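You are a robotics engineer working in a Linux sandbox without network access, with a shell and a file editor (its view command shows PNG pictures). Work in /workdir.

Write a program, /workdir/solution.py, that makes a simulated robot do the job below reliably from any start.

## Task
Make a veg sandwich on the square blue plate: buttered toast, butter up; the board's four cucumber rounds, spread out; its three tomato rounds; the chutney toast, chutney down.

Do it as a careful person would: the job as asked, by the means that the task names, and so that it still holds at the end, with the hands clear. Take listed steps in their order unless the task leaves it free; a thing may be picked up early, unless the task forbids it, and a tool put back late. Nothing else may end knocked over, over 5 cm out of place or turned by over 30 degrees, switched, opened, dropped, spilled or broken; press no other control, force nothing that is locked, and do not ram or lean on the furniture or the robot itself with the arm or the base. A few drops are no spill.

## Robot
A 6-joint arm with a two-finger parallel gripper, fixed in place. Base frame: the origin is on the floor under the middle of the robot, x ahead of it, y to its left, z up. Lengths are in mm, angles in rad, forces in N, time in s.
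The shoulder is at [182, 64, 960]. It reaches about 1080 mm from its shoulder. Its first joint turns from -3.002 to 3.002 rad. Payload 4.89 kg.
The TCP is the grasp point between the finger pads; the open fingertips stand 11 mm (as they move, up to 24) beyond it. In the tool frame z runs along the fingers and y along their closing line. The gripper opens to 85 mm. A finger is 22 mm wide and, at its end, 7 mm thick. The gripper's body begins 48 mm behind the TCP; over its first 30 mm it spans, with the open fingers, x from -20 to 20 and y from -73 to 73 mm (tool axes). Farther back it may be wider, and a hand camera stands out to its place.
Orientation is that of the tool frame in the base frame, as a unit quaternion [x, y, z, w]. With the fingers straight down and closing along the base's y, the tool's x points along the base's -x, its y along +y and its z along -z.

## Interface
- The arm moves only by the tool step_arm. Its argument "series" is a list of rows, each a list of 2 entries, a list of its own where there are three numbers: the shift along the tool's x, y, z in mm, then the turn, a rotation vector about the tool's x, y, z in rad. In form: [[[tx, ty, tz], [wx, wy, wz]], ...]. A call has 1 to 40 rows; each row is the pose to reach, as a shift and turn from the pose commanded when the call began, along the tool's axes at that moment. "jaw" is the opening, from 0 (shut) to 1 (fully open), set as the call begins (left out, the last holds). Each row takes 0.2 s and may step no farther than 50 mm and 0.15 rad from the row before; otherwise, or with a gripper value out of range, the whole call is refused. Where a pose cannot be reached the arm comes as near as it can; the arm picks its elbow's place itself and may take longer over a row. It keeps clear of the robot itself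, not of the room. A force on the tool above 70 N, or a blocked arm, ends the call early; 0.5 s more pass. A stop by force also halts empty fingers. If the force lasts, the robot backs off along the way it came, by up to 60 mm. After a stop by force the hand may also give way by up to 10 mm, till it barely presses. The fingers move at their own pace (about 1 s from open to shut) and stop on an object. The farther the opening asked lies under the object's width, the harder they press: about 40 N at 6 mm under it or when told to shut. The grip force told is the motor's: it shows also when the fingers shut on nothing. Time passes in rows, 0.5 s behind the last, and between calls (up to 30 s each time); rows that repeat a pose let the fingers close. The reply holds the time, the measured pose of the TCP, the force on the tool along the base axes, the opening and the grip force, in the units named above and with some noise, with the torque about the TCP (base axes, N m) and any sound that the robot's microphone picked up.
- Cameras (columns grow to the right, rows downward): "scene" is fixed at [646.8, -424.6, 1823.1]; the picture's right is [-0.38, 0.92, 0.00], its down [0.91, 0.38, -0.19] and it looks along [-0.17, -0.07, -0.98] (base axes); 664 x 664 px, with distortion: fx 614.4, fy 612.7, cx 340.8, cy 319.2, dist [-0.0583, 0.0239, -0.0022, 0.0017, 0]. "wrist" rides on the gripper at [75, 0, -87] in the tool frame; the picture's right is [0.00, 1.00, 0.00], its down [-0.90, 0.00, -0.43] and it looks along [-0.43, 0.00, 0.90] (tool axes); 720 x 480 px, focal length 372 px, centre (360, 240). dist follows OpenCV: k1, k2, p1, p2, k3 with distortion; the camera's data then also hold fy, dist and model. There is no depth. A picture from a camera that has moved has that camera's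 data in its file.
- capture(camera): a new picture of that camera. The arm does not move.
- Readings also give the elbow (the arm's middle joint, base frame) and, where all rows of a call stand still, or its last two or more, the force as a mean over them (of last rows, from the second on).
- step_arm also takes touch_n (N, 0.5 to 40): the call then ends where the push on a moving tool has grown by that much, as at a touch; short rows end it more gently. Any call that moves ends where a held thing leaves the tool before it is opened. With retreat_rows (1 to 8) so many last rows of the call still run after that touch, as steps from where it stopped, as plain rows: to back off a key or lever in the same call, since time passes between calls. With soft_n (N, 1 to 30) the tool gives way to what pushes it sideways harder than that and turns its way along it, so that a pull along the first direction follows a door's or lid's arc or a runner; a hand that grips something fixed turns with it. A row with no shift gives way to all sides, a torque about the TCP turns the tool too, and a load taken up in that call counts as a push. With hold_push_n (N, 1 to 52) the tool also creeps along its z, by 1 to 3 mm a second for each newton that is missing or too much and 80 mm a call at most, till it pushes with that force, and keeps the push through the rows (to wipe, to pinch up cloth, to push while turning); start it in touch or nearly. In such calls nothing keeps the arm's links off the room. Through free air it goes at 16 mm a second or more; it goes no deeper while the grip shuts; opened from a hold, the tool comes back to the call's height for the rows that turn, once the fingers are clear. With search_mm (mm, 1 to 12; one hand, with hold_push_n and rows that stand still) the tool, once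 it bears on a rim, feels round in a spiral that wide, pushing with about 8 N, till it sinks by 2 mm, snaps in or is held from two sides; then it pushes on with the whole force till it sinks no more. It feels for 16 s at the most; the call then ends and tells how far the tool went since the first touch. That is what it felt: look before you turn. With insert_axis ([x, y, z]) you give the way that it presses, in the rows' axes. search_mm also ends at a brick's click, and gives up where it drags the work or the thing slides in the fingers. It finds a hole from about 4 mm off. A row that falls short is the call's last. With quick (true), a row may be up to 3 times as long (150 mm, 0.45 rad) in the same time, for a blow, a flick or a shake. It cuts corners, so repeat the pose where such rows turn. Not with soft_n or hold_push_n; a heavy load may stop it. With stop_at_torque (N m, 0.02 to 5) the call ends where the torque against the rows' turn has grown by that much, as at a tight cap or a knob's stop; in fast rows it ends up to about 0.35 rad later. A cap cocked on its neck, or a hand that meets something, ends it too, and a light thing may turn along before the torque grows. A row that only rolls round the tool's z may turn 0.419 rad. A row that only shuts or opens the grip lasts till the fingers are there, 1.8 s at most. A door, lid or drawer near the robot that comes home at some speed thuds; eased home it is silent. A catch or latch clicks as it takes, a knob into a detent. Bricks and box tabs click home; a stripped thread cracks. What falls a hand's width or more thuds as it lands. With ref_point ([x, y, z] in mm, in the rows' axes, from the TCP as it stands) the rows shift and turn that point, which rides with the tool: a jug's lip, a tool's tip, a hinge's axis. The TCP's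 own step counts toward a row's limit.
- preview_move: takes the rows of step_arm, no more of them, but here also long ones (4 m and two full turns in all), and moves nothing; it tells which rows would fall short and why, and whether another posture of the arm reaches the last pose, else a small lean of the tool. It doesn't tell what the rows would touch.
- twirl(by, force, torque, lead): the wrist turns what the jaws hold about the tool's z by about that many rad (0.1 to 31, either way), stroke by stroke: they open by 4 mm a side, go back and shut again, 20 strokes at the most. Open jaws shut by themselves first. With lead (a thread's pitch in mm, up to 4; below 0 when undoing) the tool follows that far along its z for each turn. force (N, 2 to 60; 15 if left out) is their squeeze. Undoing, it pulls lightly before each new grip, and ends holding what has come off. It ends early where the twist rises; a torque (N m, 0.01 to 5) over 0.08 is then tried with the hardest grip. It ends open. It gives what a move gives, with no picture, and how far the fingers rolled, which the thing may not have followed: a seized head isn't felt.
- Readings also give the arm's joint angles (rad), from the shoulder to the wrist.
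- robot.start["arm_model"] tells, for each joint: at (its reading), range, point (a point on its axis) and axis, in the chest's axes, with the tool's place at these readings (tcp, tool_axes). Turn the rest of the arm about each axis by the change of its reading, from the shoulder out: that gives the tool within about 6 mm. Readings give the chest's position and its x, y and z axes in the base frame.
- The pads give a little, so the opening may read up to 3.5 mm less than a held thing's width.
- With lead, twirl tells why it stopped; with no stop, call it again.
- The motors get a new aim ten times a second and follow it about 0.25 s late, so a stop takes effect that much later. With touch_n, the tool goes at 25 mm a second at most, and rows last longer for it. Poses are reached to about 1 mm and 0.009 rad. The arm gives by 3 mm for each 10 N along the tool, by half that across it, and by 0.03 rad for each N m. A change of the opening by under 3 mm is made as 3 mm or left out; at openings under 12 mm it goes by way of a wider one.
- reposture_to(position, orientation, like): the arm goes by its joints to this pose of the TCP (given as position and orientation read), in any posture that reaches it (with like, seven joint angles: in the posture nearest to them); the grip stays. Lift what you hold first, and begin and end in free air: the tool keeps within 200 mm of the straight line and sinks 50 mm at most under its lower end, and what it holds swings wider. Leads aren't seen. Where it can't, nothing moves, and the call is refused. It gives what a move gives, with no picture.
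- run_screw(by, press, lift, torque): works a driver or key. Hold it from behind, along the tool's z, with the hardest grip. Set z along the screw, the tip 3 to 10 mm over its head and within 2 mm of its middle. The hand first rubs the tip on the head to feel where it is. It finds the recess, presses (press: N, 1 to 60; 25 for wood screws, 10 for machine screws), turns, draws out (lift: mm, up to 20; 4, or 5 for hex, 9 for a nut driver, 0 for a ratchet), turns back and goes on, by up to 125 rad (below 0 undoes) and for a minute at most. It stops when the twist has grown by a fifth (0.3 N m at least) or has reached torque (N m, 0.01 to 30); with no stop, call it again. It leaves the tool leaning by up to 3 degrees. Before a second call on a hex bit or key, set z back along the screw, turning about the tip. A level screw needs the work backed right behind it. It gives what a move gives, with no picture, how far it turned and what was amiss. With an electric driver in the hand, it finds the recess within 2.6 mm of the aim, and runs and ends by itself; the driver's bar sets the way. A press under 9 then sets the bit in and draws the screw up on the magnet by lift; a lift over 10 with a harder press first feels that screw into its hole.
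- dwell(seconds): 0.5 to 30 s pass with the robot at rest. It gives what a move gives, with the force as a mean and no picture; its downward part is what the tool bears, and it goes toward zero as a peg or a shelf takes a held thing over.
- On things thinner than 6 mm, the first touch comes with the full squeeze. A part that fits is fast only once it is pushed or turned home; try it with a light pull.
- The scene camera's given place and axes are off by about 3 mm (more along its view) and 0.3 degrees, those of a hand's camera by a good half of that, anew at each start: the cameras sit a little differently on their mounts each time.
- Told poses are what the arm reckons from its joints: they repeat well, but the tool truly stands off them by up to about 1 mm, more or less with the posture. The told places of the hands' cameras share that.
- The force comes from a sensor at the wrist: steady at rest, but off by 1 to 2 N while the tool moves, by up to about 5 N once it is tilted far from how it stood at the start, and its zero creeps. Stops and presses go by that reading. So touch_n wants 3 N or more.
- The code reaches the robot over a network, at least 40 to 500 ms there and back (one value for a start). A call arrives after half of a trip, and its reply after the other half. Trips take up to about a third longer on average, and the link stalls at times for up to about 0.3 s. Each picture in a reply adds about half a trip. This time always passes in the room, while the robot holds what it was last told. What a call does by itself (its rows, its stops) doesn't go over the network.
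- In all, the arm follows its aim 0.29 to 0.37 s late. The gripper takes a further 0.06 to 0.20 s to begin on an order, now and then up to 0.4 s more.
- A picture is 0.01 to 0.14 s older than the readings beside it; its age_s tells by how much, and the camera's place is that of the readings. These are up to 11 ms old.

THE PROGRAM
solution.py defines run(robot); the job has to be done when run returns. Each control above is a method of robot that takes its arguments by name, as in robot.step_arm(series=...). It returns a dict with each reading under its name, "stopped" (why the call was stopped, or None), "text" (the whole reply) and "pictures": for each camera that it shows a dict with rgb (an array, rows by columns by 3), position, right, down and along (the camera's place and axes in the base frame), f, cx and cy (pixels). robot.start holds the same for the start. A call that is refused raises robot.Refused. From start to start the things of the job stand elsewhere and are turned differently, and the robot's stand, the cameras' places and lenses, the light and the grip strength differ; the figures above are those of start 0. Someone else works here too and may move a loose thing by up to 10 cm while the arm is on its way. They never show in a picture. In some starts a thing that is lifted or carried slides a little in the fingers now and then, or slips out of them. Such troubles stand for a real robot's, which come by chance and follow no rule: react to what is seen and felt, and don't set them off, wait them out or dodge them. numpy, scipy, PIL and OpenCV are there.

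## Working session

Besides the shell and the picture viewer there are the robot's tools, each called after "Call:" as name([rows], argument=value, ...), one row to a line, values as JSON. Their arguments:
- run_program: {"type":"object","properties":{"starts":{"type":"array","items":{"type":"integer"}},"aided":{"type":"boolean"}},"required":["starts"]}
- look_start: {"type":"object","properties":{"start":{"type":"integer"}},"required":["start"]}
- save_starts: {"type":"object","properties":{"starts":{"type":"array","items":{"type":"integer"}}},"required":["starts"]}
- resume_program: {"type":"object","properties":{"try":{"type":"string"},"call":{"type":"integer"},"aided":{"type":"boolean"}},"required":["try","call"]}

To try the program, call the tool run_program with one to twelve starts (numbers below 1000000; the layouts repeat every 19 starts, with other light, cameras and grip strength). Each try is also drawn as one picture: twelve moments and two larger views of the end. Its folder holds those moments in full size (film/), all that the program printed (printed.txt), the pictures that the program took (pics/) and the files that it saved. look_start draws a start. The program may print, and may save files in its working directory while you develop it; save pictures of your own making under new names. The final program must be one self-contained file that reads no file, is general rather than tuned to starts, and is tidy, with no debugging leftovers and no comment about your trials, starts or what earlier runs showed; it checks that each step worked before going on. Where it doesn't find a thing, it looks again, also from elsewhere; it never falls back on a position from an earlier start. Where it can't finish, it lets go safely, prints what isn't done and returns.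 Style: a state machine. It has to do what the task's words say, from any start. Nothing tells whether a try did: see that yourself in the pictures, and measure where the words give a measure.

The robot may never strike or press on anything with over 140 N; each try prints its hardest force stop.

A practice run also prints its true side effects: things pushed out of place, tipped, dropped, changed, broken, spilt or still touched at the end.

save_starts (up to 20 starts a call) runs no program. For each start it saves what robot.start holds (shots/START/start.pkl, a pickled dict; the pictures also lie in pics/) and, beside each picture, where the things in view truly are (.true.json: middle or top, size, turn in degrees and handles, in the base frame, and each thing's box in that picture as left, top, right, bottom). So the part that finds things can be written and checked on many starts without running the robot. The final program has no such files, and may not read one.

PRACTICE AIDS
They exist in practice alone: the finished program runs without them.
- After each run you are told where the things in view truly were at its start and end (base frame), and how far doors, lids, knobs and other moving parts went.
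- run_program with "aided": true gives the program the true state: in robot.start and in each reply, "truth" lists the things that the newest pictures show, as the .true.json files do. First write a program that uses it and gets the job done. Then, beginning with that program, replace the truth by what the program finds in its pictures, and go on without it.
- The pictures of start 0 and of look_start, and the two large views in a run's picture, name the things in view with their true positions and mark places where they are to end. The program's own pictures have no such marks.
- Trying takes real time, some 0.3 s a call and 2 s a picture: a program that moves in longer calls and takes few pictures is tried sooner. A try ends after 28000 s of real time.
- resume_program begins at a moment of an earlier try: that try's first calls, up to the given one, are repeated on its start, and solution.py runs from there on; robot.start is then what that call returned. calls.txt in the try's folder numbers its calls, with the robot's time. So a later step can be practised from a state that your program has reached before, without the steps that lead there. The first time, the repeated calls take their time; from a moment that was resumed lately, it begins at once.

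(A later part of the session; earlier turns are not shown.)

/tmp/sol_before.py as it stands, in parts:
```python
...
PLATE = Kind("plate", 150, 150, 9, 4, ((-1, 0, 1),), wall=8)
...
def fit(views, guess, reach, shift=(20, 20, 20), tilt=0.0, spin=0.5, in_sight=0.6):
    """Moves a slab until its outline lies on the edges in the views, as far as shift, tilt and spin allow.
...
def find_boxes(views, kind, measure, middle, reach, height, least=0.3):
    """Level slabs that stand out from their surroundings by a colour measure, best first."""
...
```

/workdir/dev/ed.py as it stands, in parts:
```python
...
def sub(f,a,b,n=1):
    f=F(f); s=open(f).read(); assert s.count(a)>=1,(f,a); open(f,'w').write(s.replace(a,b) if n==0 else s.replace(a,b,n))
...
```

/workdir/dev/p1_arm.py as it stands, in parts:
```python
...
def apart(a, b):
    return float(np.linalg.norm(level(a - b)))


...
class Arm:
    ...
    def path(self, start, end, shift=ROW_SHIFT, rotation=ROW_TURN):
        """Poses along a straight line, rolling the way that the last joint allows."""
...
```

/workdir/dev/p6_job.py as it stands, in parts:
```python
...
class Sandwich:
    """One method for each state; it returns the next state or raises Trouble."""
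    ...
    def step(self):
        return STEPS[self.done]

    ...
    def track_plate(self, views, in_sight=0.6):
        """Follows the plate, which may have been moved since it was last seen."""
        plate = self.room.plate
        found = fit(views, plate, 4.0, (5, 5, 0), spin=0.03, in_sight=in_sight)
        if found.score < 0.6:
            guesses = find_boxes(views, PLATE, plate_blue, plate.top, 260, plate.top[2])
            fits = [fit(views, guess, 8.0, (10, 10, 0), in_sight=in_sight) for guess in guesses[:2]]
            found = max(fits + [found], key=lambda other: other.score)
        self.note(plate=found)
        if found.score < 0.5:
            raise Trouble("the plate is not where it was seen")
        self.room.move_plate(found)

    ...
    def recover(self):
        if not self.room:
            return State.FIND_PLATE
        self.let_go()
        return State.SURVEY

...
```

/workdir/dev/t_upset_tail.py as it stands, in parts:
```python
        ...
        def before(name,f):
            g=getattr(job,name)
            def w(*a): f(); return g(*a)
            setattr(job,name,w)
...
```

View /tmp/s3.png

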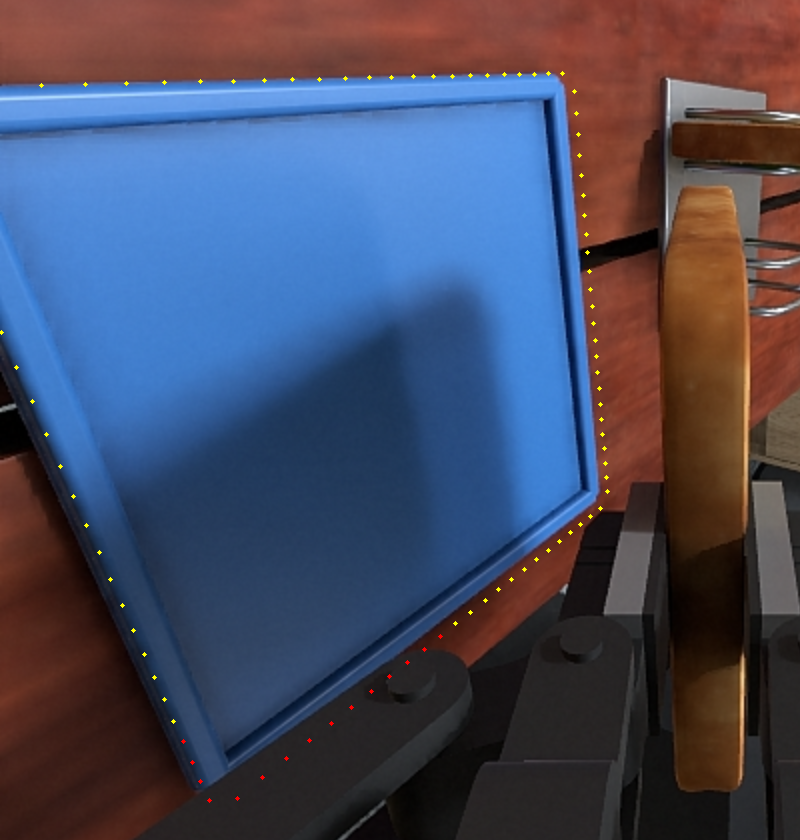

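```bash
cd /workdir && cat dev/build.sh dev/ed.py && cat dev/t_main.py | head -60 && grep -n "track_plate" dev/p*.py && sed -n 1381,1414p solution.py && sed -n 649,666p solution.py
```

```text
#!/bin/bash
# usage: build.sh [test file]   (without a test file: all parts)
cd /workdir
python3 - "$@" <<'PY'
import sys,glob
parts=sorted(glob.glob('dev/p[0-9]_*.py'))
if len(sys.argv)>1:
    keep=sys.argv[2] if len(sys.argv)>2 else '123456789'
    parts=[p for p in parts if p[5] in keep]+[sys.argv[1]]
text='\n\n\n'.join(open(p).read().strip('\n') for p in parts)+'\n'
if len(sys.argv)==1:
    text=text.replace("\n    def note(self, **what):\n        pass\n","")
    text=''.join(l for l in text.splitlines(True) if not l.strip().startswith('self.note('))
open('solution.py','w').write(text)
PY
python3 -c "import ast;ast.parse(open('/workdir/solution.py').read())" && wc -l solution.py
import os; os.chdir('/workdir/dev')
import glob
def F(n): return glob.glob(f'/workdir/dev/p{n}_*.py')[0] if isinstance(n,int) else n
def sub(f,a,b,n=1):
    f=F(f); s=open(f).read(); assert s.count(a)>=1,(f,a); open(f,'w').write(s.replace(a,b) if n==0 else s.replace(a,b,n))
def between(f,a,b,new):
    f=F(f); s=open(f).read(); i=s.index(a); j=s.index(b,i+1) if b else len(s); open(f,'w').write(s[:i]+new+s[j:])
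import pickle,time as _time
_LOG=[];_PICS=[];job_ref=[]
def _fmt(v):
    if isinstance(v,Slab): return f'{v.kind.name[:5]}{np.round(v.middle,1).tolist()} t{np.degrees(v.tilt):.0f} y{np.degrees(bearing(v.R[:,0])):.0f} s{v.score:.2f}'
    if isinstance(v,View): return ''
    if isinstance(v,np.ndarray): return str(np.round(v.astype(float),2).tolist())
    if isinstance(v,dict): return '{'+' '.join(f'{k}={_fmt(x)}' for k,x in v.items())+'}'
    if isinstance(v,(list,tuple)): return '['+', '.join(map(_fmt,v))+']'
    if isinstance(v,(float,np.floating)): return f'{v:.2f}'
    return str(v)
class _Spy:
    def __init__(s,robot): s.r=robot; s.start=robot.start; s.Refused=robot.Refused; s.n=0; s.last=robot.start; s.truth=None; s.trace=None; s.prev=85; s.t=0; s.state=''; s.seen={}
    def __getattr__(s,name):
        def call(**k):
            rep=getattr(s.r,name)(**k); s.n+=1
            if name=='capture':
                s.truth=rep.get('truth')
                for t in s.truth or []:
                    if 'centre' in t:
                        key=t['name']; c=np.array(t['centre'],float); olds=s.seen.setdefault(key,[]); old=min(olds,key=lambda o:np.linalg.norm(c-o),default=None); new=old is None or np.linalg.norm(c-old)>6
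                        if new: olds.append(c)
                        if new and old is not None and len(_PICS)>8 and not (job_ref[0].hold and np.linalg.norm(c-s.last['position'])<70) and not job_ref[0].unchecked: _LOG.append(f'      ~ moved {key} {np.round(c-old).tolist()}')
                _PICS.append(dict(tag=s.state,cam=k['camera'],pic={**rep['pictures'][k['camera']],'rgb':cv2.imencode('.jpg',np.asarray(rep['pictures'][k['camera']]['rgb']),[cv2.IMWRITE_JPEG_QUALITY,96,cv2.IMWRITE_JPEG_SAMPLING_FACTOR,cv2.IMWRITE_JPEG_SAMPLING_FACTOR_444])[1]},cam_err=job_ref[0].arm.camera_error.copy(),truth=s.truth,p=np.array(s.last['position']),R=Rotation.from_quat(s.last['orientation']).as_matrix(),gap=s.last['finger_gap'],n=s.n))
            elif name=='preview_move':
                if 'would fall short' in rep: _LOG.append('      preview '+rep['text'][rep['text'].index('('):][:70])
            elif 'position' in rep:
                if 'out of reach' in rep['text']: _LOG.append(f'      #{s.n} '+[l for l in rep['text'].splitlines() if 'out of reach' in l][0][45:200])
                s.last=rep
                if s.trace is not None:
                    if name=='dwell': s.trace+=f",{rep['grip_force']}"
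                    elif k.get('jaw',1)*85<s.prev: s.trace+=f" {k['jaw']*85:.2f}:{rep['finger_gap']}{'T' if rep['time_s']-s.t>1.45 else ''}{'!' if rep['stopped'] else ''}/{rep['grip_force']}"
                s.t=rep['time_s']
                if 'jaw' in k: s.prev=k['jaw']*85
                if rep['stopped']: _LOG.append(f'      #{s.n} stopped: {rep["stopped"][:70]} F={rep["ft_force"]} p={rep["position"]}')
                if rep['grip_force']>7: _LOG.append(f'      #{s.n} GRIP {rep["grip_force"]} gap {rep["finger_gap"]}')
                if rep.get('sound') or 'thud' in rep['text']: _LOG.append(f'      #{s.n} SOUND {rep["text"][-200:]}')
            return rep
        return call
def run(robot,prepare=None):
    spy=_Spy(robot); job=Sandwich(spy); job_ref.append(job)
    def note(**k):
        o='    '+' '.join(f'{a}={_fmt(v)}' for a,v in k.items() if not isinstance(v,View))
        for v in k.values():
            if isinstance(v,Slab) and spy.truth and v.top[2]>500:
                T=[t for t in spy.truth if v.kind.name.replace('top crust','toast').replace('plate','blue plate') in t['name'] and 'tilt' in t]
                c=v.middle-UP*52.5*(v.kind is CRUST)
                if T:
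                    t=min(T,key=lambda t:np.linalg.norm(t['centre']-c)); o+=f'  <err {np.round(c-t["centre"],1).tolist()} t{t["tilt"]:.0f} y{t["yaw"]:.0f}>'
        _LOG.append(o)
    job.note=note
    pinch=job.arm.pinch
    def traced(*a):
        spy.trace=''; r=pinch(*a); _LOG.append(f'    pinch {r} '+' '.join(w.split('/')[0]+'/%.1f'%np.mean([float(x) for x in w.split('/')[1].split(',')]) for w in spy.trace.split()[-7:])); spy.trace=None; return r
    job.arm.pinch=traced
    for st in State:
        name=st.name.lower()
        if hasattr(job,name):
            def wrapped(f=getattr(job,name),name=name):
                spy.state=name
                if name!='choose': _LOG.append(f'#{spy.n} {name} (pic {len(_PICS)})')
dev/p6_job.py:175:    def track_plate(self, views, in_sight=0.6):
dev/p6_job.py:442:            self.track_plate([arm.picture()], in_sight=0.3)
dev/p6_job.py:468:        self.track_plate(views)
dev/p6_job.py:560:            self.track_plate([view], in_sight=0.25)
dev/p6_job.py:575:        self.track_plate(views)
    def choose(self):
        if self.unchecked:
            return self.unchecked
        if self.done == len(STEPS):
            return State.END
        if self.room.plate.tilt >= LEVEL_TILT and not self.room.stack:
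            return State.FREE_PLATE
        return State.TAKE_TOAST if self.step in SLOPES else State.TAKE_ROUND

    def free_plate(self):
        """Draws a plate that rests on a round off it, by no more than leaves it in its place."""
        arm, room = self.arm, self.room
        (p, R), *way = plan_drag(arm, room, DRAG_LIMIT - np.linalg.norm(self.dragged))
        self.travel(p + 50 * UP, R, gap=RIM_GAP)
        seen = fit([arm.picture()], room.plate, 6.0, (6, 6, 1), spin=0.03, in_sight=0.3)
        if seen.score < 0.4 or apart(seen.top, room.plate.top) > 4.5:
            raise Trouble("the plate is not where it was seen")
        self.go([(p + 8 * UP, R)])
        if arm.move(p - 3 * UP, R, shift=1.5, touch=3) and arm.p[2] > p[2] + 2:
            raise Trouble("the fingers met something on their way to the plate's rim")
        self.go([(arm.p + 0.5 * UP, R)])
        arm.set_gap(PLATE_RIM - 6)
        if arm.grip < 2 or abs(arm.gap - PLATE_RIM) > 3:
            raise Trouble("the fingers did not find the plate's rim")
        shift = way[-1][0] - p
        lifted, drawn, down = ((place + arm.p - p, axes) for place, axes in way)
        self.dragged += level(shift)
        self.go([lifted, drawn], shift=4, touch=15)
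        arm.move(*down, shift=2, touch=6)
        arm.set_gap(RIM_RELEASE)
        self.go([(arm.p + 50 * UP, arm.R)])
        room.move_plate(levelled(replace(room.plate, top=room.plate.top + shift)))
        return State.SURVEY

def find_boxes(views, kind, measure, middle, reach, height, least=0.3):
    """Level slabs that stand out from their surroundings by a colour measure, best first."""
    chart = Chart(middle, reach, 2.5 if kind.width < 50 else 4.0)
    image = chart.paint(views, height, measure)[0]
    image = image / max(1.0, np.percentile(image, 99.8))
    yaws = np.arange(0, np.pi / 2 if kind.length == kind.width else np.pi, np.pi / 30)
    band = -15 if kind is PLATE else -np.inf
    scores = []
    for yaw in yaws:
        slab = Slab(kind, np.zeros(3), yawed(yaw))
        inside, around = (cv2.filter2D(image, -1, chart.stencil(slab, *edges), borderType=cv2.BORDER_CONSTANT)
                          for edges in ((band, 0), (2, 14)))
        scores.append(inside - around)
    best, score = np.argmax(scores, 0), np.max(scores, 0)
    return [Slab(kind, chart.points[cell] + UP * height, yawed(yaws[best[cell]]), float(score[cell]))
            for cell in chart.peaks(score, 35, least)]
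```

```bash
cd /workdir && rm -rf dev_bak_ctx7 && cp -r dev dev_bak_ctx7 2>/dev/null; python - <<'EOF'
import sys; sys.path.insert(0,'/workdir/dev')
from ed import *
sub(6,"fits = [fit(views, guess, 8.0, (10, 10, 0), in_sight=in_sight) for guess in guesses[:2]]",
      "fits = [fit(views, guess, 8.0, (10, 10, 3), in_sight=in_sight) for guess in [plate, *guesses[:2]]]")
EOF
cat > dev/t_trackmain.py <<'EOF'
def run(robot):
    job=Sandwich(robot); log=[]; track=job.track_plate
    def traced(views,in_sight=0.6):
        plate=job.room.plate; before=plate.top.copy()
        near=fit(views,plate,4.0,(5,5,0),spin=0.03,in_sight=in_sight); old=near.score
        if near.score<0.6:
            old=max([old]+[fit(views,g,8.0,(10,10,0),in_sight=in_sight).score for g in find_boxes(views,PLATE,plate_blue,plate.top,260,plate.top[2])[:2]])
        new=near if near.score>=0.6 else fit(views,plate,8.0,(10,10,3),in_sight=in_sight)
        try: track(views,in_sight); ok='ok'
        except Trouble: ok='FAIL'; raise
        finally: log.append(f'{job.step[:6]} sight {in_sight} near {near.score:.2f} old {old:.2f} float {new.score:.2f} dz {new.top[2]-before[2]:.1f} at {np.round(job.room.plate.top,1).tolist()} moved {apart(before,job.room.plate.top):.1f} {ok} cam {np.round(job.arm.camera_error,1).tolist()}')
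    job.track_plate=traced; recover=job.recover
    def noted(): log.append('TROUBLE '+job.troubles[-1]); return recover()
    job.recover=noted
    job.run(); open('track.txt','w').write('\n'.join(log)+'\n')
EOF
bash dev/build.sh dev/t_trackmain.py
```

```text
1659 solution.py
```

Call:
run_program(starts=[421,400,419,402])

```text
start 421: the program ran to its end; ended at 579 s after 505 calls; force stops 0; side effects: none; picture: runs/041_start421/film.png
truly, at the start (base frame, mm): buttered toast middle [118.0, -464.0, 816.0], turned 176.0 degrees; cucumber round middle [729.0, -430.0, 775.0], turned -128.0 degrees; cucumber round middle [542.0, -550.0, 775.0], turned 63.0 degrees; cucumber round middle [537.0, -431.0, 775.0], turned 10.0 degrees; cucumber round middle [446.0, -458.0, 774.0], turned 171.0 degrees; tomato round middle [642.0, -534.0, 776.0], turned 163.0 degrees; tomato round middle [418.0, -545.0, 764.0], turned 170.0 degrees; tomato round middle [736.0, -574.0, 776.0], turned 88.0 degrees; chutney toast middle [114.0, -520.0, 816.0], turned 176.0 degrees; square blue plate middle [296.0, -468.0, 764.0], turned 2.0 degrees; steel chutney spoon middle [79.0, -738.0, 766.0], turned 84.0 degrees; boiled potato slice middle [-8.0, -964.0, 767.0], turned 123.0 degrees; boiled potato slice middle [52.0, -948.0, 767.0], turned 83.0 degrees; boiled potato slice middle [61.0, -954.0, 774.0], turned 75.0 degrees; onion slice middle [-6.0, -1038.0, 767.0], turned -136.0 degrees; onion slice middle [46.0, -1010.0, 768.0], turned 37.0 degrees
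truly, at the end (base frame, mm): buttered toast middle [296.0, -464.0, 771.0], turned -88.0 degrees; chutney toast middle [296.0, -462.0, 799.0], turned 92.0 degrees; square blue plate middle [296.0, -468.0, 764.0], turned 2.0 degrees; toast rack middle [116.0, -492.0, 784.0], turned 176.0 degrees; pale wooden board middle [595.0, -495.0, 766.0], turned 180.0 degrees; bread slice middle [232.0, -738.0, 786.0]; bread slice middle [230.0, -741.0, 773.0]; plate of spare bread middle [230.0, -740.0, 769.0], turned 40.0 degrees; steel chutney spoon middle [79.0, -738.0, 766.0], turned 84.0 degrees

start 400: the program ran to its end; ended at 728 s after 575 calls; force stops 0; side effects: none; picture: runs/041_start400/film.png
truly, at the start (base frame, mm): buttered toast middle [333.0, -634.0, 816.0], turned -178.0 degrees; cucumber round middle [772.0, -556.0, 775.0], turned -111.0 degrees; cucumber round middle [592.0, -663.0, 774.0], turned 89.0 degrees; cucumber round middle [511.0, -555.0, 769.0], turned -122.0 degrees; cucumber round middle [620.0, -547.0, 773.0], turned 96.0 degrees; tomato round middle [823.0, -721.0, 774.0], turned 20.0 degrees; tomato round middle [753.0, -672.0, 776.0], turned -85.0 degrees; tomato round middle [686.0, -635.0, 776.0], turned 175.0 degrees; chutney toast middle [335.0, -690.0, 816.0], turned -178.0 degrees; square blue plate middle [499.0, -641.0, 764.0], turned 179.0 degrees; steel chutney spoon middle [229.0, -888.0, 766.0], turned 84.0 degrees
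truly, at the end (base frame, mm): buttered toast middle [497.0, -640.0, 771.0], turned -1.0 degrees; chutney toast middle [500.0, -638.0, 799.0], turned 179.0 degrees; square blue plate middle [499.0, -641.0, 764.0], turned 179.0 degrees; pale wooden board middle [754.0, -635.0, 766.0], turned 179.0 degrees; block of soft butter middle [589.0, -865.0, 777.0]; steel butter dish middle [590.0, -865.0, 767.0], turned 0.0 degrees; toast rack middle [334.0, -662.0, 784.0], turned -178.0 degrees; steel bowl of green chutney middle [750.0, -822.0, 782.0], turned 0.0 degrees; bread slice middle [382.0, -888.0, 786.0]; bread slice middle [380.0, -891.0, 773.0]; plate of spare bread middle [380.0, -890.0, 769.0], turned 40.0 degrees; steel chutney spoon middle [229.0, -888.0, 766.0], turned 84.0 degrees

start 419: the program ran to its end; ended at 591 s after 495 calls; force stops 0; side effects: none; picture: runs/041_start419/film.png
truly, at the start (base frame, mm): buttered toast middle [333.0, -634.0, 816.0], turned -178.0 degrees; cucumber round middle [772.0, -556.0, 775.0], turned -111.0 degrees; cucumber round middle [592.0, -663.0, 774.0], turned 89.0 degrees; cucumber round middle [511.0, -555.0, 769.0], turned -122.0 degrees; cucumber round middle [620.0, -547.0, 773.0], turned 96.0 degrees; tomato round middle [823.0, -721.0, 774.0], turned 20.0 degrees; tomato round middle [753.0, -672.0, 776.0], turned -85.0 degrees; tomato round middle [686.0, -635.0, 776.0], turned 175.0 degrees; chutney toast middle [335.0, -690.0, 816.0], turned -178.0 degrees; square blue plate middle [499.0, -641.0, 764.0], turned 179.0 degrees
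truly, at the end (base frame, mm): buttered toast middle [499.0, -642.0, 771.0], turned -1.0 degrees; chutney toast middle [500.0, -638.0, 799.0], turned 179.0 degrees; square blue plate middle [499.0, -641.0, 764.0], turned 179.0 degrees; toast rack middle [334.0, -662.0, 784.0], turned -178.0 degrees; bread slice middle [382.0, -888.0, 786.0]; bread slice middle [380.0, -891.0, 773.0]; plate of spare bread middle [380.0, -890.0, 769.0], turned 40.0 degrees; block of soft butter middle [589.0, -865.0, 777.0]; steel butter dish middle [590.0, -865.0, 767.0], turned 0.0 degrees; steel chutney spoon middle [229.0, -888.0, 766.0], turned 84.0 degrees; pale wooden board middle [754.0, -635.0, 766.0], turned 179.0 degrees; steel bowl of green chutney middle [750.0, -822.0, 782.0], turned 0.0 degrees

start 402: the program ran to its end; ended at 663 s after 495 calls; force stops 0; side effects: none; picture: runs/041_start402/film.png
truly, at the start (base frame, mm): buttered toast middle [118.0, -464.0, 816.0], turned 176.0 degrees; cucumber round middle [729.0, -430.0, 775.0], turned -128.0 degrees; cucumber round middle [542.0, -550.0, 775.0], turned 63.0 degrees; cucumber round middle [537.0, -431.0, 775.0], turned 10.0 degrees; cucumber round middle [446.0, -458.0, 774.0], turned 171.0 degrees; tomato round middle [642.0, -534.0, 776.0], turned 163.0 degrees; tomato round middle [418.0, -545.0, 764.0], turned 170.0 degrees; tomato round middle [736.0, -574.0, 776.0], turned 88.0 degrees; chutney toast middle [114.0, -520.0, 816.0], turned 176.0 degrees; square blue plate middle [296.0, -468.0, 764.0], turned 2.0 degrees; toast rack middle [116.0, -492.0, 784.0], turned 176.0 degrees; pale wooden board middle [595.0, -495.0, 766.0], turned 180.0 degrees; block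 of soft butter middle [439.0, -715.0, 777.0]; steel butter dish middle [440.0, -715.0, 767.0], turned 0.0 degrees; bread slice middle [232.0, -738.0, 786.0]
truly, at the end (base frame, mm): buttered toast middle [296.0, -466.0, 771.0], turned -89.0 degrees; chutney toast middle [295.0, -468.0, 799.0], turned 90.0 degrees; square blue plate middle [296.0, -468.0, 764.0], turned 2.0 degrees; toast rack middle [116.0, -492.0, 784.0], turned 176.0 degrees; bread slice middle [232.0, -738.0, 786.0]; bread slice middle [230.0, -741.0, 773.0]; steel chutney spoon middle [79.0, -738.0, 766.0], turned 84.0 degrees; plate of spare bread middle [230.0, -740.0, 769.0], turned 40.0 degrees; block of soft butter middle [439.0, -715.0, 777.0]; steel butter dish middle [440.0, -715.0, 767.0], turned 0.0 degrees
```

```bash
cd /workdir && head -40 runs/041_start421/track.txt; for s in 400 419 402; do echo == $s; awk '/TROUBLE/ || $5<0.8 || $(NF-4)>3' runs/041_start$s/track.txt | head -12; tail -1 runs/041_start$s/track.txt; done
```

```text
TROUBLE the arm did not get where it should (out of reach)
butter sight 0.3 near 1.00 old 1.00 float 1.00 dz -0.0 at [297.4, -468.8, 769.1] moved 1.5 ok cam [0.2, 2.5, -4.1]
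butter sight 0.6 near 1.00 old 1.00 float 1.00 dz -0.0 at [295.8, -468.9, 769.1] moved 1.6 ok cam [0.2, 2.5, -4.1]
cucumb sight 0.25 near 1.00 old 1.00 float 1.00 dz 0.0 at [296.0, -468.9, 769.1] moved 0.3 ok cam [0.2, 2.5, -4.1]
cucumb sight 0.6 near 1.00 old 1.00 float 1.00 dz 0.0 at [296.2, -469.1, 769.1] moved 0.2 ok cam [0.2, 2.5, -4.1]
cucumb sight 0.25 near 1.00 old 1.00 float 1.00 dz 0.0 at [296.2, -469.2, 769.1] moved 0.1 ok cam [0.2, 2.5, -4.1]
cucumb sight 0.6 near 0.99 old 0.99 float 0.99 dz 0.0 at [296.3, -469.2, 769.1] moved 0.1 ok cam [0.2, 2.5, -4.1]
cucumb sight 0.25 near 1.00 old 1.00 float 1.00 dz 0.0 at [296.5, -469.0, 769.1] moved 0.3 ok cam [0.2, 2.5, -4.1]
cucumb sight 0.6 near 1.00 old 1.00 float 1.00 dz -0.0 at [296.1, -469.1, 769.1] moved 0.4 ok cam [0.2, 2.5, -4.1]
cucumb sight 0.25 near 1.00 old 1.00 float 1.00 dz 0.0 at [296.2, -469.0, 769.1] moved 0.1 ok cam [0.2, 2.5, -4.1]
cucumb sight 0.6 near 0.99 old 0.99 float 0.99 dz -0.0 at [296.0, -469.5, 769.1] moved 0.5 ok cam [0.2, 2.5, -4.1]
tomato sight 0.25 near 0.99 old 0.99 float 0.99 dz -0.0 at [296.1, -469.2, 769.1] moved 0.3 ok cam [0.2, 2.5, -4.1]
tomato sight 0.6 near 1.00 old 1.00 float 1.00 dz 0.0 at [296.2, -469.4, 769.1] moved 0.2 ok cam [0.2, 2.5, -4.1]
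tomato sight 0.25 near 0.98 old 0.98 float 0.98 dz -0.0 at [296.1, -469.2, 769.1] moved 0.2 ok cam [0.2, 2.5, -4.1]
tomato sight 0.6 near 0.99 old 0.99 float 0.99 dz 0.0 at [296.1, -469.4, 769.1] moved 0.2 ok cam [0.2, 2.5, -4.1]
tomato sight 0.25 near 1.00 old 1.00 float 1.00 dz -0.0 at [296.3, -469.0, 769.1] moved 0.4 ok cam [0.2, 2.5, -4.1]
tomato sight 0.6 near 1.00 old 1.00 float 1.00 dz 0.0 at [296.1, -469.5, 769.1] moved 0.5 ok cam [0.2, 2.5, -4.1]
chutne sight 0.3 near 0.90 old 0.90 float 0.90 dz 0.0 at [298.8, -468.8, 769.1] moved 2.8 ok cam [0.2, 2.5, -4.1]
chutne sight 0.6 near 1.00 old 1.00 float 1.00 dz -0.0 at [296.0, -469.2, 769.1] moved 2.8 ok cam [0.2, 2.5, -4.1]
== 400
butter sight 0.3 near 0.92 old 0.92 float 0.92 dz 0.0 at [498.8, -640.0, 769.0] moved 1.5 ok cam [-1.4, -1.1, -0.5]
butter sight 0.6 near 0.99 old 0.99 float 0.99 dz -0.0 at [498.7, -641.4, 769.0] moved 1.5 ok cam [-1.4, -1.1, -0.5]
cucumb sight 0.25 near 1.00 old 1.00 float 1.00 dz 0.0 at [498.7, -641.2, 769.0] moved 0.3 ok cam [-1.4, -1.1, -0.5]
cucumb sight 0.6 near 0.99 old 0.99 float 0.99 dz -0.0 at [498.7, -641.5, 769.0] moved 0.3 ok cam [-1.4, -1.1, -0.5]
cucumb sight 0.25 near 0.99 old 0.99 float 0.99 dz 0.0 at [498.7, -641.4, 769.0] moved 0.1 ok cam [-1.4, -1.1, -0.5]
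cucumb sight 0.6 near 0.98 old 0.98 float 0.98 dz 0.0 at [498.6, -641.5, 769.0] moved 0.2 ok cam [-1.4, -1.1, -0.5]
cucumb sight 0.25 near 0.98 old 0.98 float 0.98 dz 0.0 at [498.6, -641.4, 769.0] moved 0.1 ok cam [-1.4, -1.1, -0.5]
cucumb sight 0.6 near 0.99 old 0.99 float 0.99 dz -0.0 at [498.7, -641.6, 769.0] moved 0.2 ok cam [-1.4, -1.1, -0.5]
cucumb sight 0.25 near 1.00 old 1.00 float 1.00 dz 0.0 at [498.8, -641.3, 769.0] moved 0.3 ok cam [-1.4, -1.1, -0.5]
cucumb sight 0.6 near 0.99 old 0.99 float 0.99 dz 0.0 at [498.6, -641.4, 769.0] moved 0.2 ok cam [-1.4, -1.1, -0.5]
tomato sight 0.25 near 1.00 old 1.00 float 1.00 dz 0.0 at [498.4, -641.5, 769.0] moved 0.2 ok cam [-1.4, -1.1, -0.5]
tomato sight 0.6 near 0.99 old 0.99 float 0.99 dz -0.0 at [498.6, -641.5, 769.0] moved 0.3 ok cam [-1.4, -1.1, -0.5]
chutne sight 0.6 near 0.99 old 0.99 float 0.99 dz -0.0 at [498.5, -641.3, 769.0] moved 1.8 ok cam [-1.4, -1.1, -0.5]
== 419
butter sight 0.3 near 0.93 old 0.93 float 0.93 dz -0.0 at [499.3, -641.2, 768.4] moved 0.2 ok cam [0.4, 1.9, -3.1]
butter sight 0.6 near 0.89 old 0.89 float 0.89 dz 0.0 at [499.3, -640.4, 768.4] moved 0.7 ok cam [0.4, 1.9, -3.1]
cucumb sight 0.25 near 1.00 old 1.00 float 1.00 dz -0.0 at [500.4, -640.8, 768.4] moved 1.2 ok cam [0.4, 1.9, -3.1]
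cucumb sight 0.6 near 0.99 old 0.99 float 0.99 dz 0.0 at [500.2, -640.3, 768.4] moved 0.6 ok cam [0.4, 1.9, -3.1]
cucumb sight 0.25 near 1.00 old 1.00 float 1.00 dz -0.0 at [500.2, -641.4, 768.4] moved 1.2 ok cam [0.4, 1.9, -3.1]
cucumb sight 0.6 near 0.98 old 0.98 float 0.98 dz 0.0 at [500.0, -640.5, 768.4] moved 0.9 ok cam [0.4, 1.9, -3.1]
cucumb sight 0.25 near 1.00 old 1.00 float 1.00 dz 0.0 at [498.7, -640.2, 768.4] moved 1.3 ok cam [0.4, 1.9, -3.1]
cucumb sight 0.6 near 0.87 old 0.87 float 0.87 dz -0.0 at [500.0, -640.6, 768.4] moved 1.3 ok cam [0.4, 1.9, -3.1]
cucumb sight 0.25 near 1.00 old 1.00 float 1.00 dz 0.0 at [501.0, -640.1, 768.4] moved 1.1 ok cam [0.4, 1.9, -3.1]
cucumb sight 0.6 near 0.84 old 0.84 float 0.84 dz -0.0 at [500.0, -640.4, 768.4] moved 1.1 ok cam [0.4, 1.9, -3.1]
tomato sight 0.25 near 0.98 old 0.98 float 0.98 dz 0.0 at [500.6, -640.1, 768.4] moved 0.7 ok cam [0.4, 1.9, -3.1]
tomato sight 0.6 near 1.00 old 1.00 float 1.00 dz -0.0 at [500.3, -640.4, 768.4] moved 0.4 ok cam [0.4, 1.9, -3.1]
chutne sight 0.6 near 0.88 old 0.88 float 0.88 dz -0.0 at [500.2, -639.6, 768.4] moved 2.2 ok cam [0.4, 1.9, -3.1]
== 402
butter sight 0.3 near 1.00 old 1.00 float 1.00 dz -0.0 at [297.2, -469.0, 769.0] moved 1.3 ok cam [0.6, -0.9, -2.0]
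butter sight 0.6 near 1.00 old 1.00 float 1.00 dz -0.0 at [295.9, -468.5, 769.0] moved 1.3 ok cam [0.6, -0.9, -2.0]
cucumb sight 0.25 near 1.00 old 1.00 float 1.00 dz -0.0 at [295.9, -468.5, 769.0] moved 0.0 ok cam [0.6, -0.9, -2.0]
cucumb sight 0.6 near 1.00 old 1.00 float 1.00 dz 0.0 at [296.4, -468.8, 769.0] moved 0.5 ok cam [0.6, -0.9, -2.0]
cucumb sight 0.25 near 0.98 old 0.98 float 0.98 dz -0.0 at [296.4, -468.5, 769.0] moved 0.3 ok cam [0.6, -0.9, -2.0]
cucumb sight 0.6 near 1.00 old 1.00 float 1.00 dz -0.0 at [296.1, -468.5, 769.0] moved 0.3 ok cam [0.6, -0.9, -2.0]
cucumb sight 0.25 near 0.98 old 0.98 float 0.98 dz -0.0 at [296.1, -468.3, 769.0] moved 0.3 ok cam [0.6, -0.9, -2.0]
cucumb sight 0.6 near 0.99 old 0.99 float 0.99 dz 0.0 at [296.1, -468.6, 769.0] moved 0.4 ok cam [0.6, -0.9, -2.0]
cucumb sight 0.25 near 0.99 old 0.99 float 0.99 dz 0.0 at [296.3, -468.4, 769.0] moved 0.3 ok cam [0.6, -0.9, -2.0]
cucumb sight 0.6 near 0.99 old 0.99 float 0.99 dz 0.0 at [296.1, -468.9, 769.0] moved 0.5 ok cam [0.6, -0.9, -2.0]
tomato sight 0.25 near 1.00 old 1.00 float 1.00 dz -0.0 at [296.1, -468.4, 769.0] moved 0.5 ok cam [0.6, -0.9, -2.0]
tomato sight 0.6 near 0.99 old 0.99 float 0.99 dz -0.0 at [296.0, -468.7, 769.0] moved 0.3 ok cam [0.6, -0.9, -2.0]
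chutne sight 0.6 near 1.00 old 1.00 float 1.00 dz -0.0 at [295.9, -468.3, 769.0] moved 1.5 ok cam [0.6, -0.9, -2.0]
```

```bash
cd /workdir && cp dev_bak_ctx7/p6_job.py dev/p6_job.py && bash dev/build.sh && md5sum solution.py && sed -n 162,251p solution.py; for d in runs/038_start40[0-5] runs/039_start4*; do echo -n "$(basename $d) last capture $(grep capture $d/calls.txt | tail -1 | cut -d' ' -f1) last pic $(ls $d/pics | tail -1 | cut -c1-3); "; done; echo; sed -n 1,30p runs/039_start421/calls.txt | tr '\n' ';'; ls runs/039_start421/pics/*.png | head -12 | xargs -n1 basename | tr '\n' ' '
```

```text
1620 solution.py
08f383257031375fb700c83ce92bcdb9  solution.py
class Arm:
    """Moves the tool along straight lines and keeps the newest readings."""

    ROW_SHIFT, ROW_TURN, ROWS = 40.0, 0.135, 40

    def __init__(self, robot):
        self.robot = robot
        self.kin = Kinematics(robot.start)
        self.read(robot.start)
        self.asked = self.gap
        self.camera_error = np.zeros(3)
        self.learn_swing()

    def read(self, reply):
        self.p = np.array(reply["position"], float)
        self.R = Rotation.from_quat(reply["orientation"]).as_matrix()
        self.gap = float(reply["finger_gap"])
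        self.grip = float(reply["grip_force"])
        self.force = np.array(reply["ft_force"], float)
        self.stopped = reply["stopped"]

    def path(self, start, end, shift=ROW_SHIFT, rotation=ROW_TURN):
        """Poses along a straight line, rolling the way that the last joint allows."""
        (p0, R0), (p1, R1) = start, end
        roll0, roll1 = self.kin.roll(p0, R0), self.kin.roll(p1, R1)
        count = max(1, int(np.ceil(np.linalg.norm(p1 - p0) / shift)))
        while True:
            t = np.linspace(0, 1, count + 1)[:, None]
            p = p0 + t * (p1 - p0)
            R = self.kin.rolled(p, unit(R0[:, 2] + t * (R1[:, 2] - R0[:, 2])), roll0 + t[:, 0] * (roll1 - roll0))
            steps = Rotation.from_matrix(np.swapaxes(R[:-1], 1, 2) @ R[1:]).magnitude()
            if steps.max() <= rotation or count > 200:
                return list(zip(p[1:], R[1:]))
            count = int(count * steps.max() / rotation) + 1

    def route(self, poses, **steps):
        corners = [(self.p, self.R)] + [(np.asarray(p, float), R) for p, R in poses]
        return sum((self.path(a, b, **steps) for a, b in zip(corners, corners[1:])), [])

    def rows(self, poses):
        """Poses as shifts and turns from the present one; the turns go on growing past half a circle."""
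        rows, last = [], np.zeros(3)
        for p, R in poses:
            short = Rotation.from_matrix(self.R.T @ R).as_rotvec()
            last = short if np.linalg.norm(short - last) < np.pi else short - 2 * np.pi * unit(short + 1e-9)
            rows.append([(self.R.T @ (p - self.p)).tolist(), last.tolist()])
        return rows

    def first_short(self, poses):
        """Asks the robot which of the poses is the first that it can't reach, if any."""
        short = self.robot.preview_move(series=self.rows(poses)).get("would fall short")
        return int(re.search(r"\d+", short)[0]) - 1 if short else None

    def allows(self, poses):
        try:
            return self.first_short(self.route(poses, shift=200, rotation=0.6)) is None
        except self.robot.Refused:
            return False

    def swung(self, angle):
        """The present pose, swung round the first joint."""
        return self.kin.base + turn(UP, angle) @ (self.p - self.kin.base), turn(UP, angle) @ self.R

    def learn_swing(self):
        """Narrows the first joint's range to where the arm stays clear of the robot's own stand."""
        now = self.kin.solve(self.p, self.R[:, 2])[0][0]
        for end, sign in enumerate((-1, 1)):
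            angles = sign * 0.04 * np.arange(1, self.ROWS + 1)
            short = self.first_short([self.swung(angle) for angle in angles])
            if short is not None:
                self.kin.limits[0, end] = now + angles[short]

    def follow(self, poses, gap=None, touch=None):
        """Runs through poses; tells whether a call was stopped on the way."""
        options = {} if touch is None else {"touch_n": touch}
        if gap is not None and gap != self.asked:
            options["jaw"] = float(np.clip(gap / FULL_GAP, 0, 1))
            self.asked = gap
        for first in range(0, len(poses), self.ROWS):
            self.read(self.robot.step_arm(series=self.rows(poses[first:first + self.ROWS]), **options))
            if self.stopped:
                return True
        return False

    def through(self, poses, gap=None, touch=None, **steps):
        return self.follow(self.route(poses, **steps), gap, touch)

    def move(self, p, R=None, **how):
        return self.through([(p, self.R if R is None else R)], **how)

038_start400 last capture 487 last pic 536; 038_start401 last capture 529 last pic 579; 038_start402 last capture 478 last pic 527; 038_start403 last capture 539 last pic 591; 038_start404 last capture 513 last pic 560; 038_start405 last capture 531 last pic 580; 039_start412 last capture 495 last pic 545; 039_start413 last capture 613 last pic 667; 039_start414 last capture 481 last pic 528; 039_start415 last capture 457 last pic 504; 039_start416 last capture 555 last pic 608; 039_start417 last capture 477 last pic 523; 039_start418 last capture 514 last pic 563; 039_start419 last capture 574 last pic 624; 039_start420 last capture 538 last pic 585; 039_start421 last capture 551 last pic 599; 039_start422 last capture 618 last pic 674; 039_start432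 last capture 541 last pic 591; 
1 0.1 s preview_move;2 0.2 s preview_move;3 0.3 s capture;4 0.6 s preview_move;5 1.5 s step_arm;6 2.4 s step_arm;7 3.4 s step_arm;8 3.5 s preview_move;9 3.6 s preview_move;10 3.7 s preview_move;11 3.8 s preview_move;12 3.9 s preview_move;13 4.0 s preview_move;14 4.1 s preview_move;15 4.2 s preview_move;16 4.3 s preview_move;17 7.4 s step_arm;18 7.5 s capture;19 9.3 s step_arm;20 9.4 s capture;21 9.7 s capture;22 10.2 s preview_move;23 13.6 s step_arm;24 13.7 s capture;25 15.7 s step_arm;26 15.8 s capture;27 16.4 s preview_move;28 19.9 s step_arm;29 20.0 s capture;30 21.8 s step_arm;000_scene.png 000_wrist.png 003_scene.png 019_wrist.png 021_wrist.png 022_scene.png 025_wrist.png 028_wrist.png 031_wrist.png 034_wrist.png 037_wrist.png 040_wrist.png 
```

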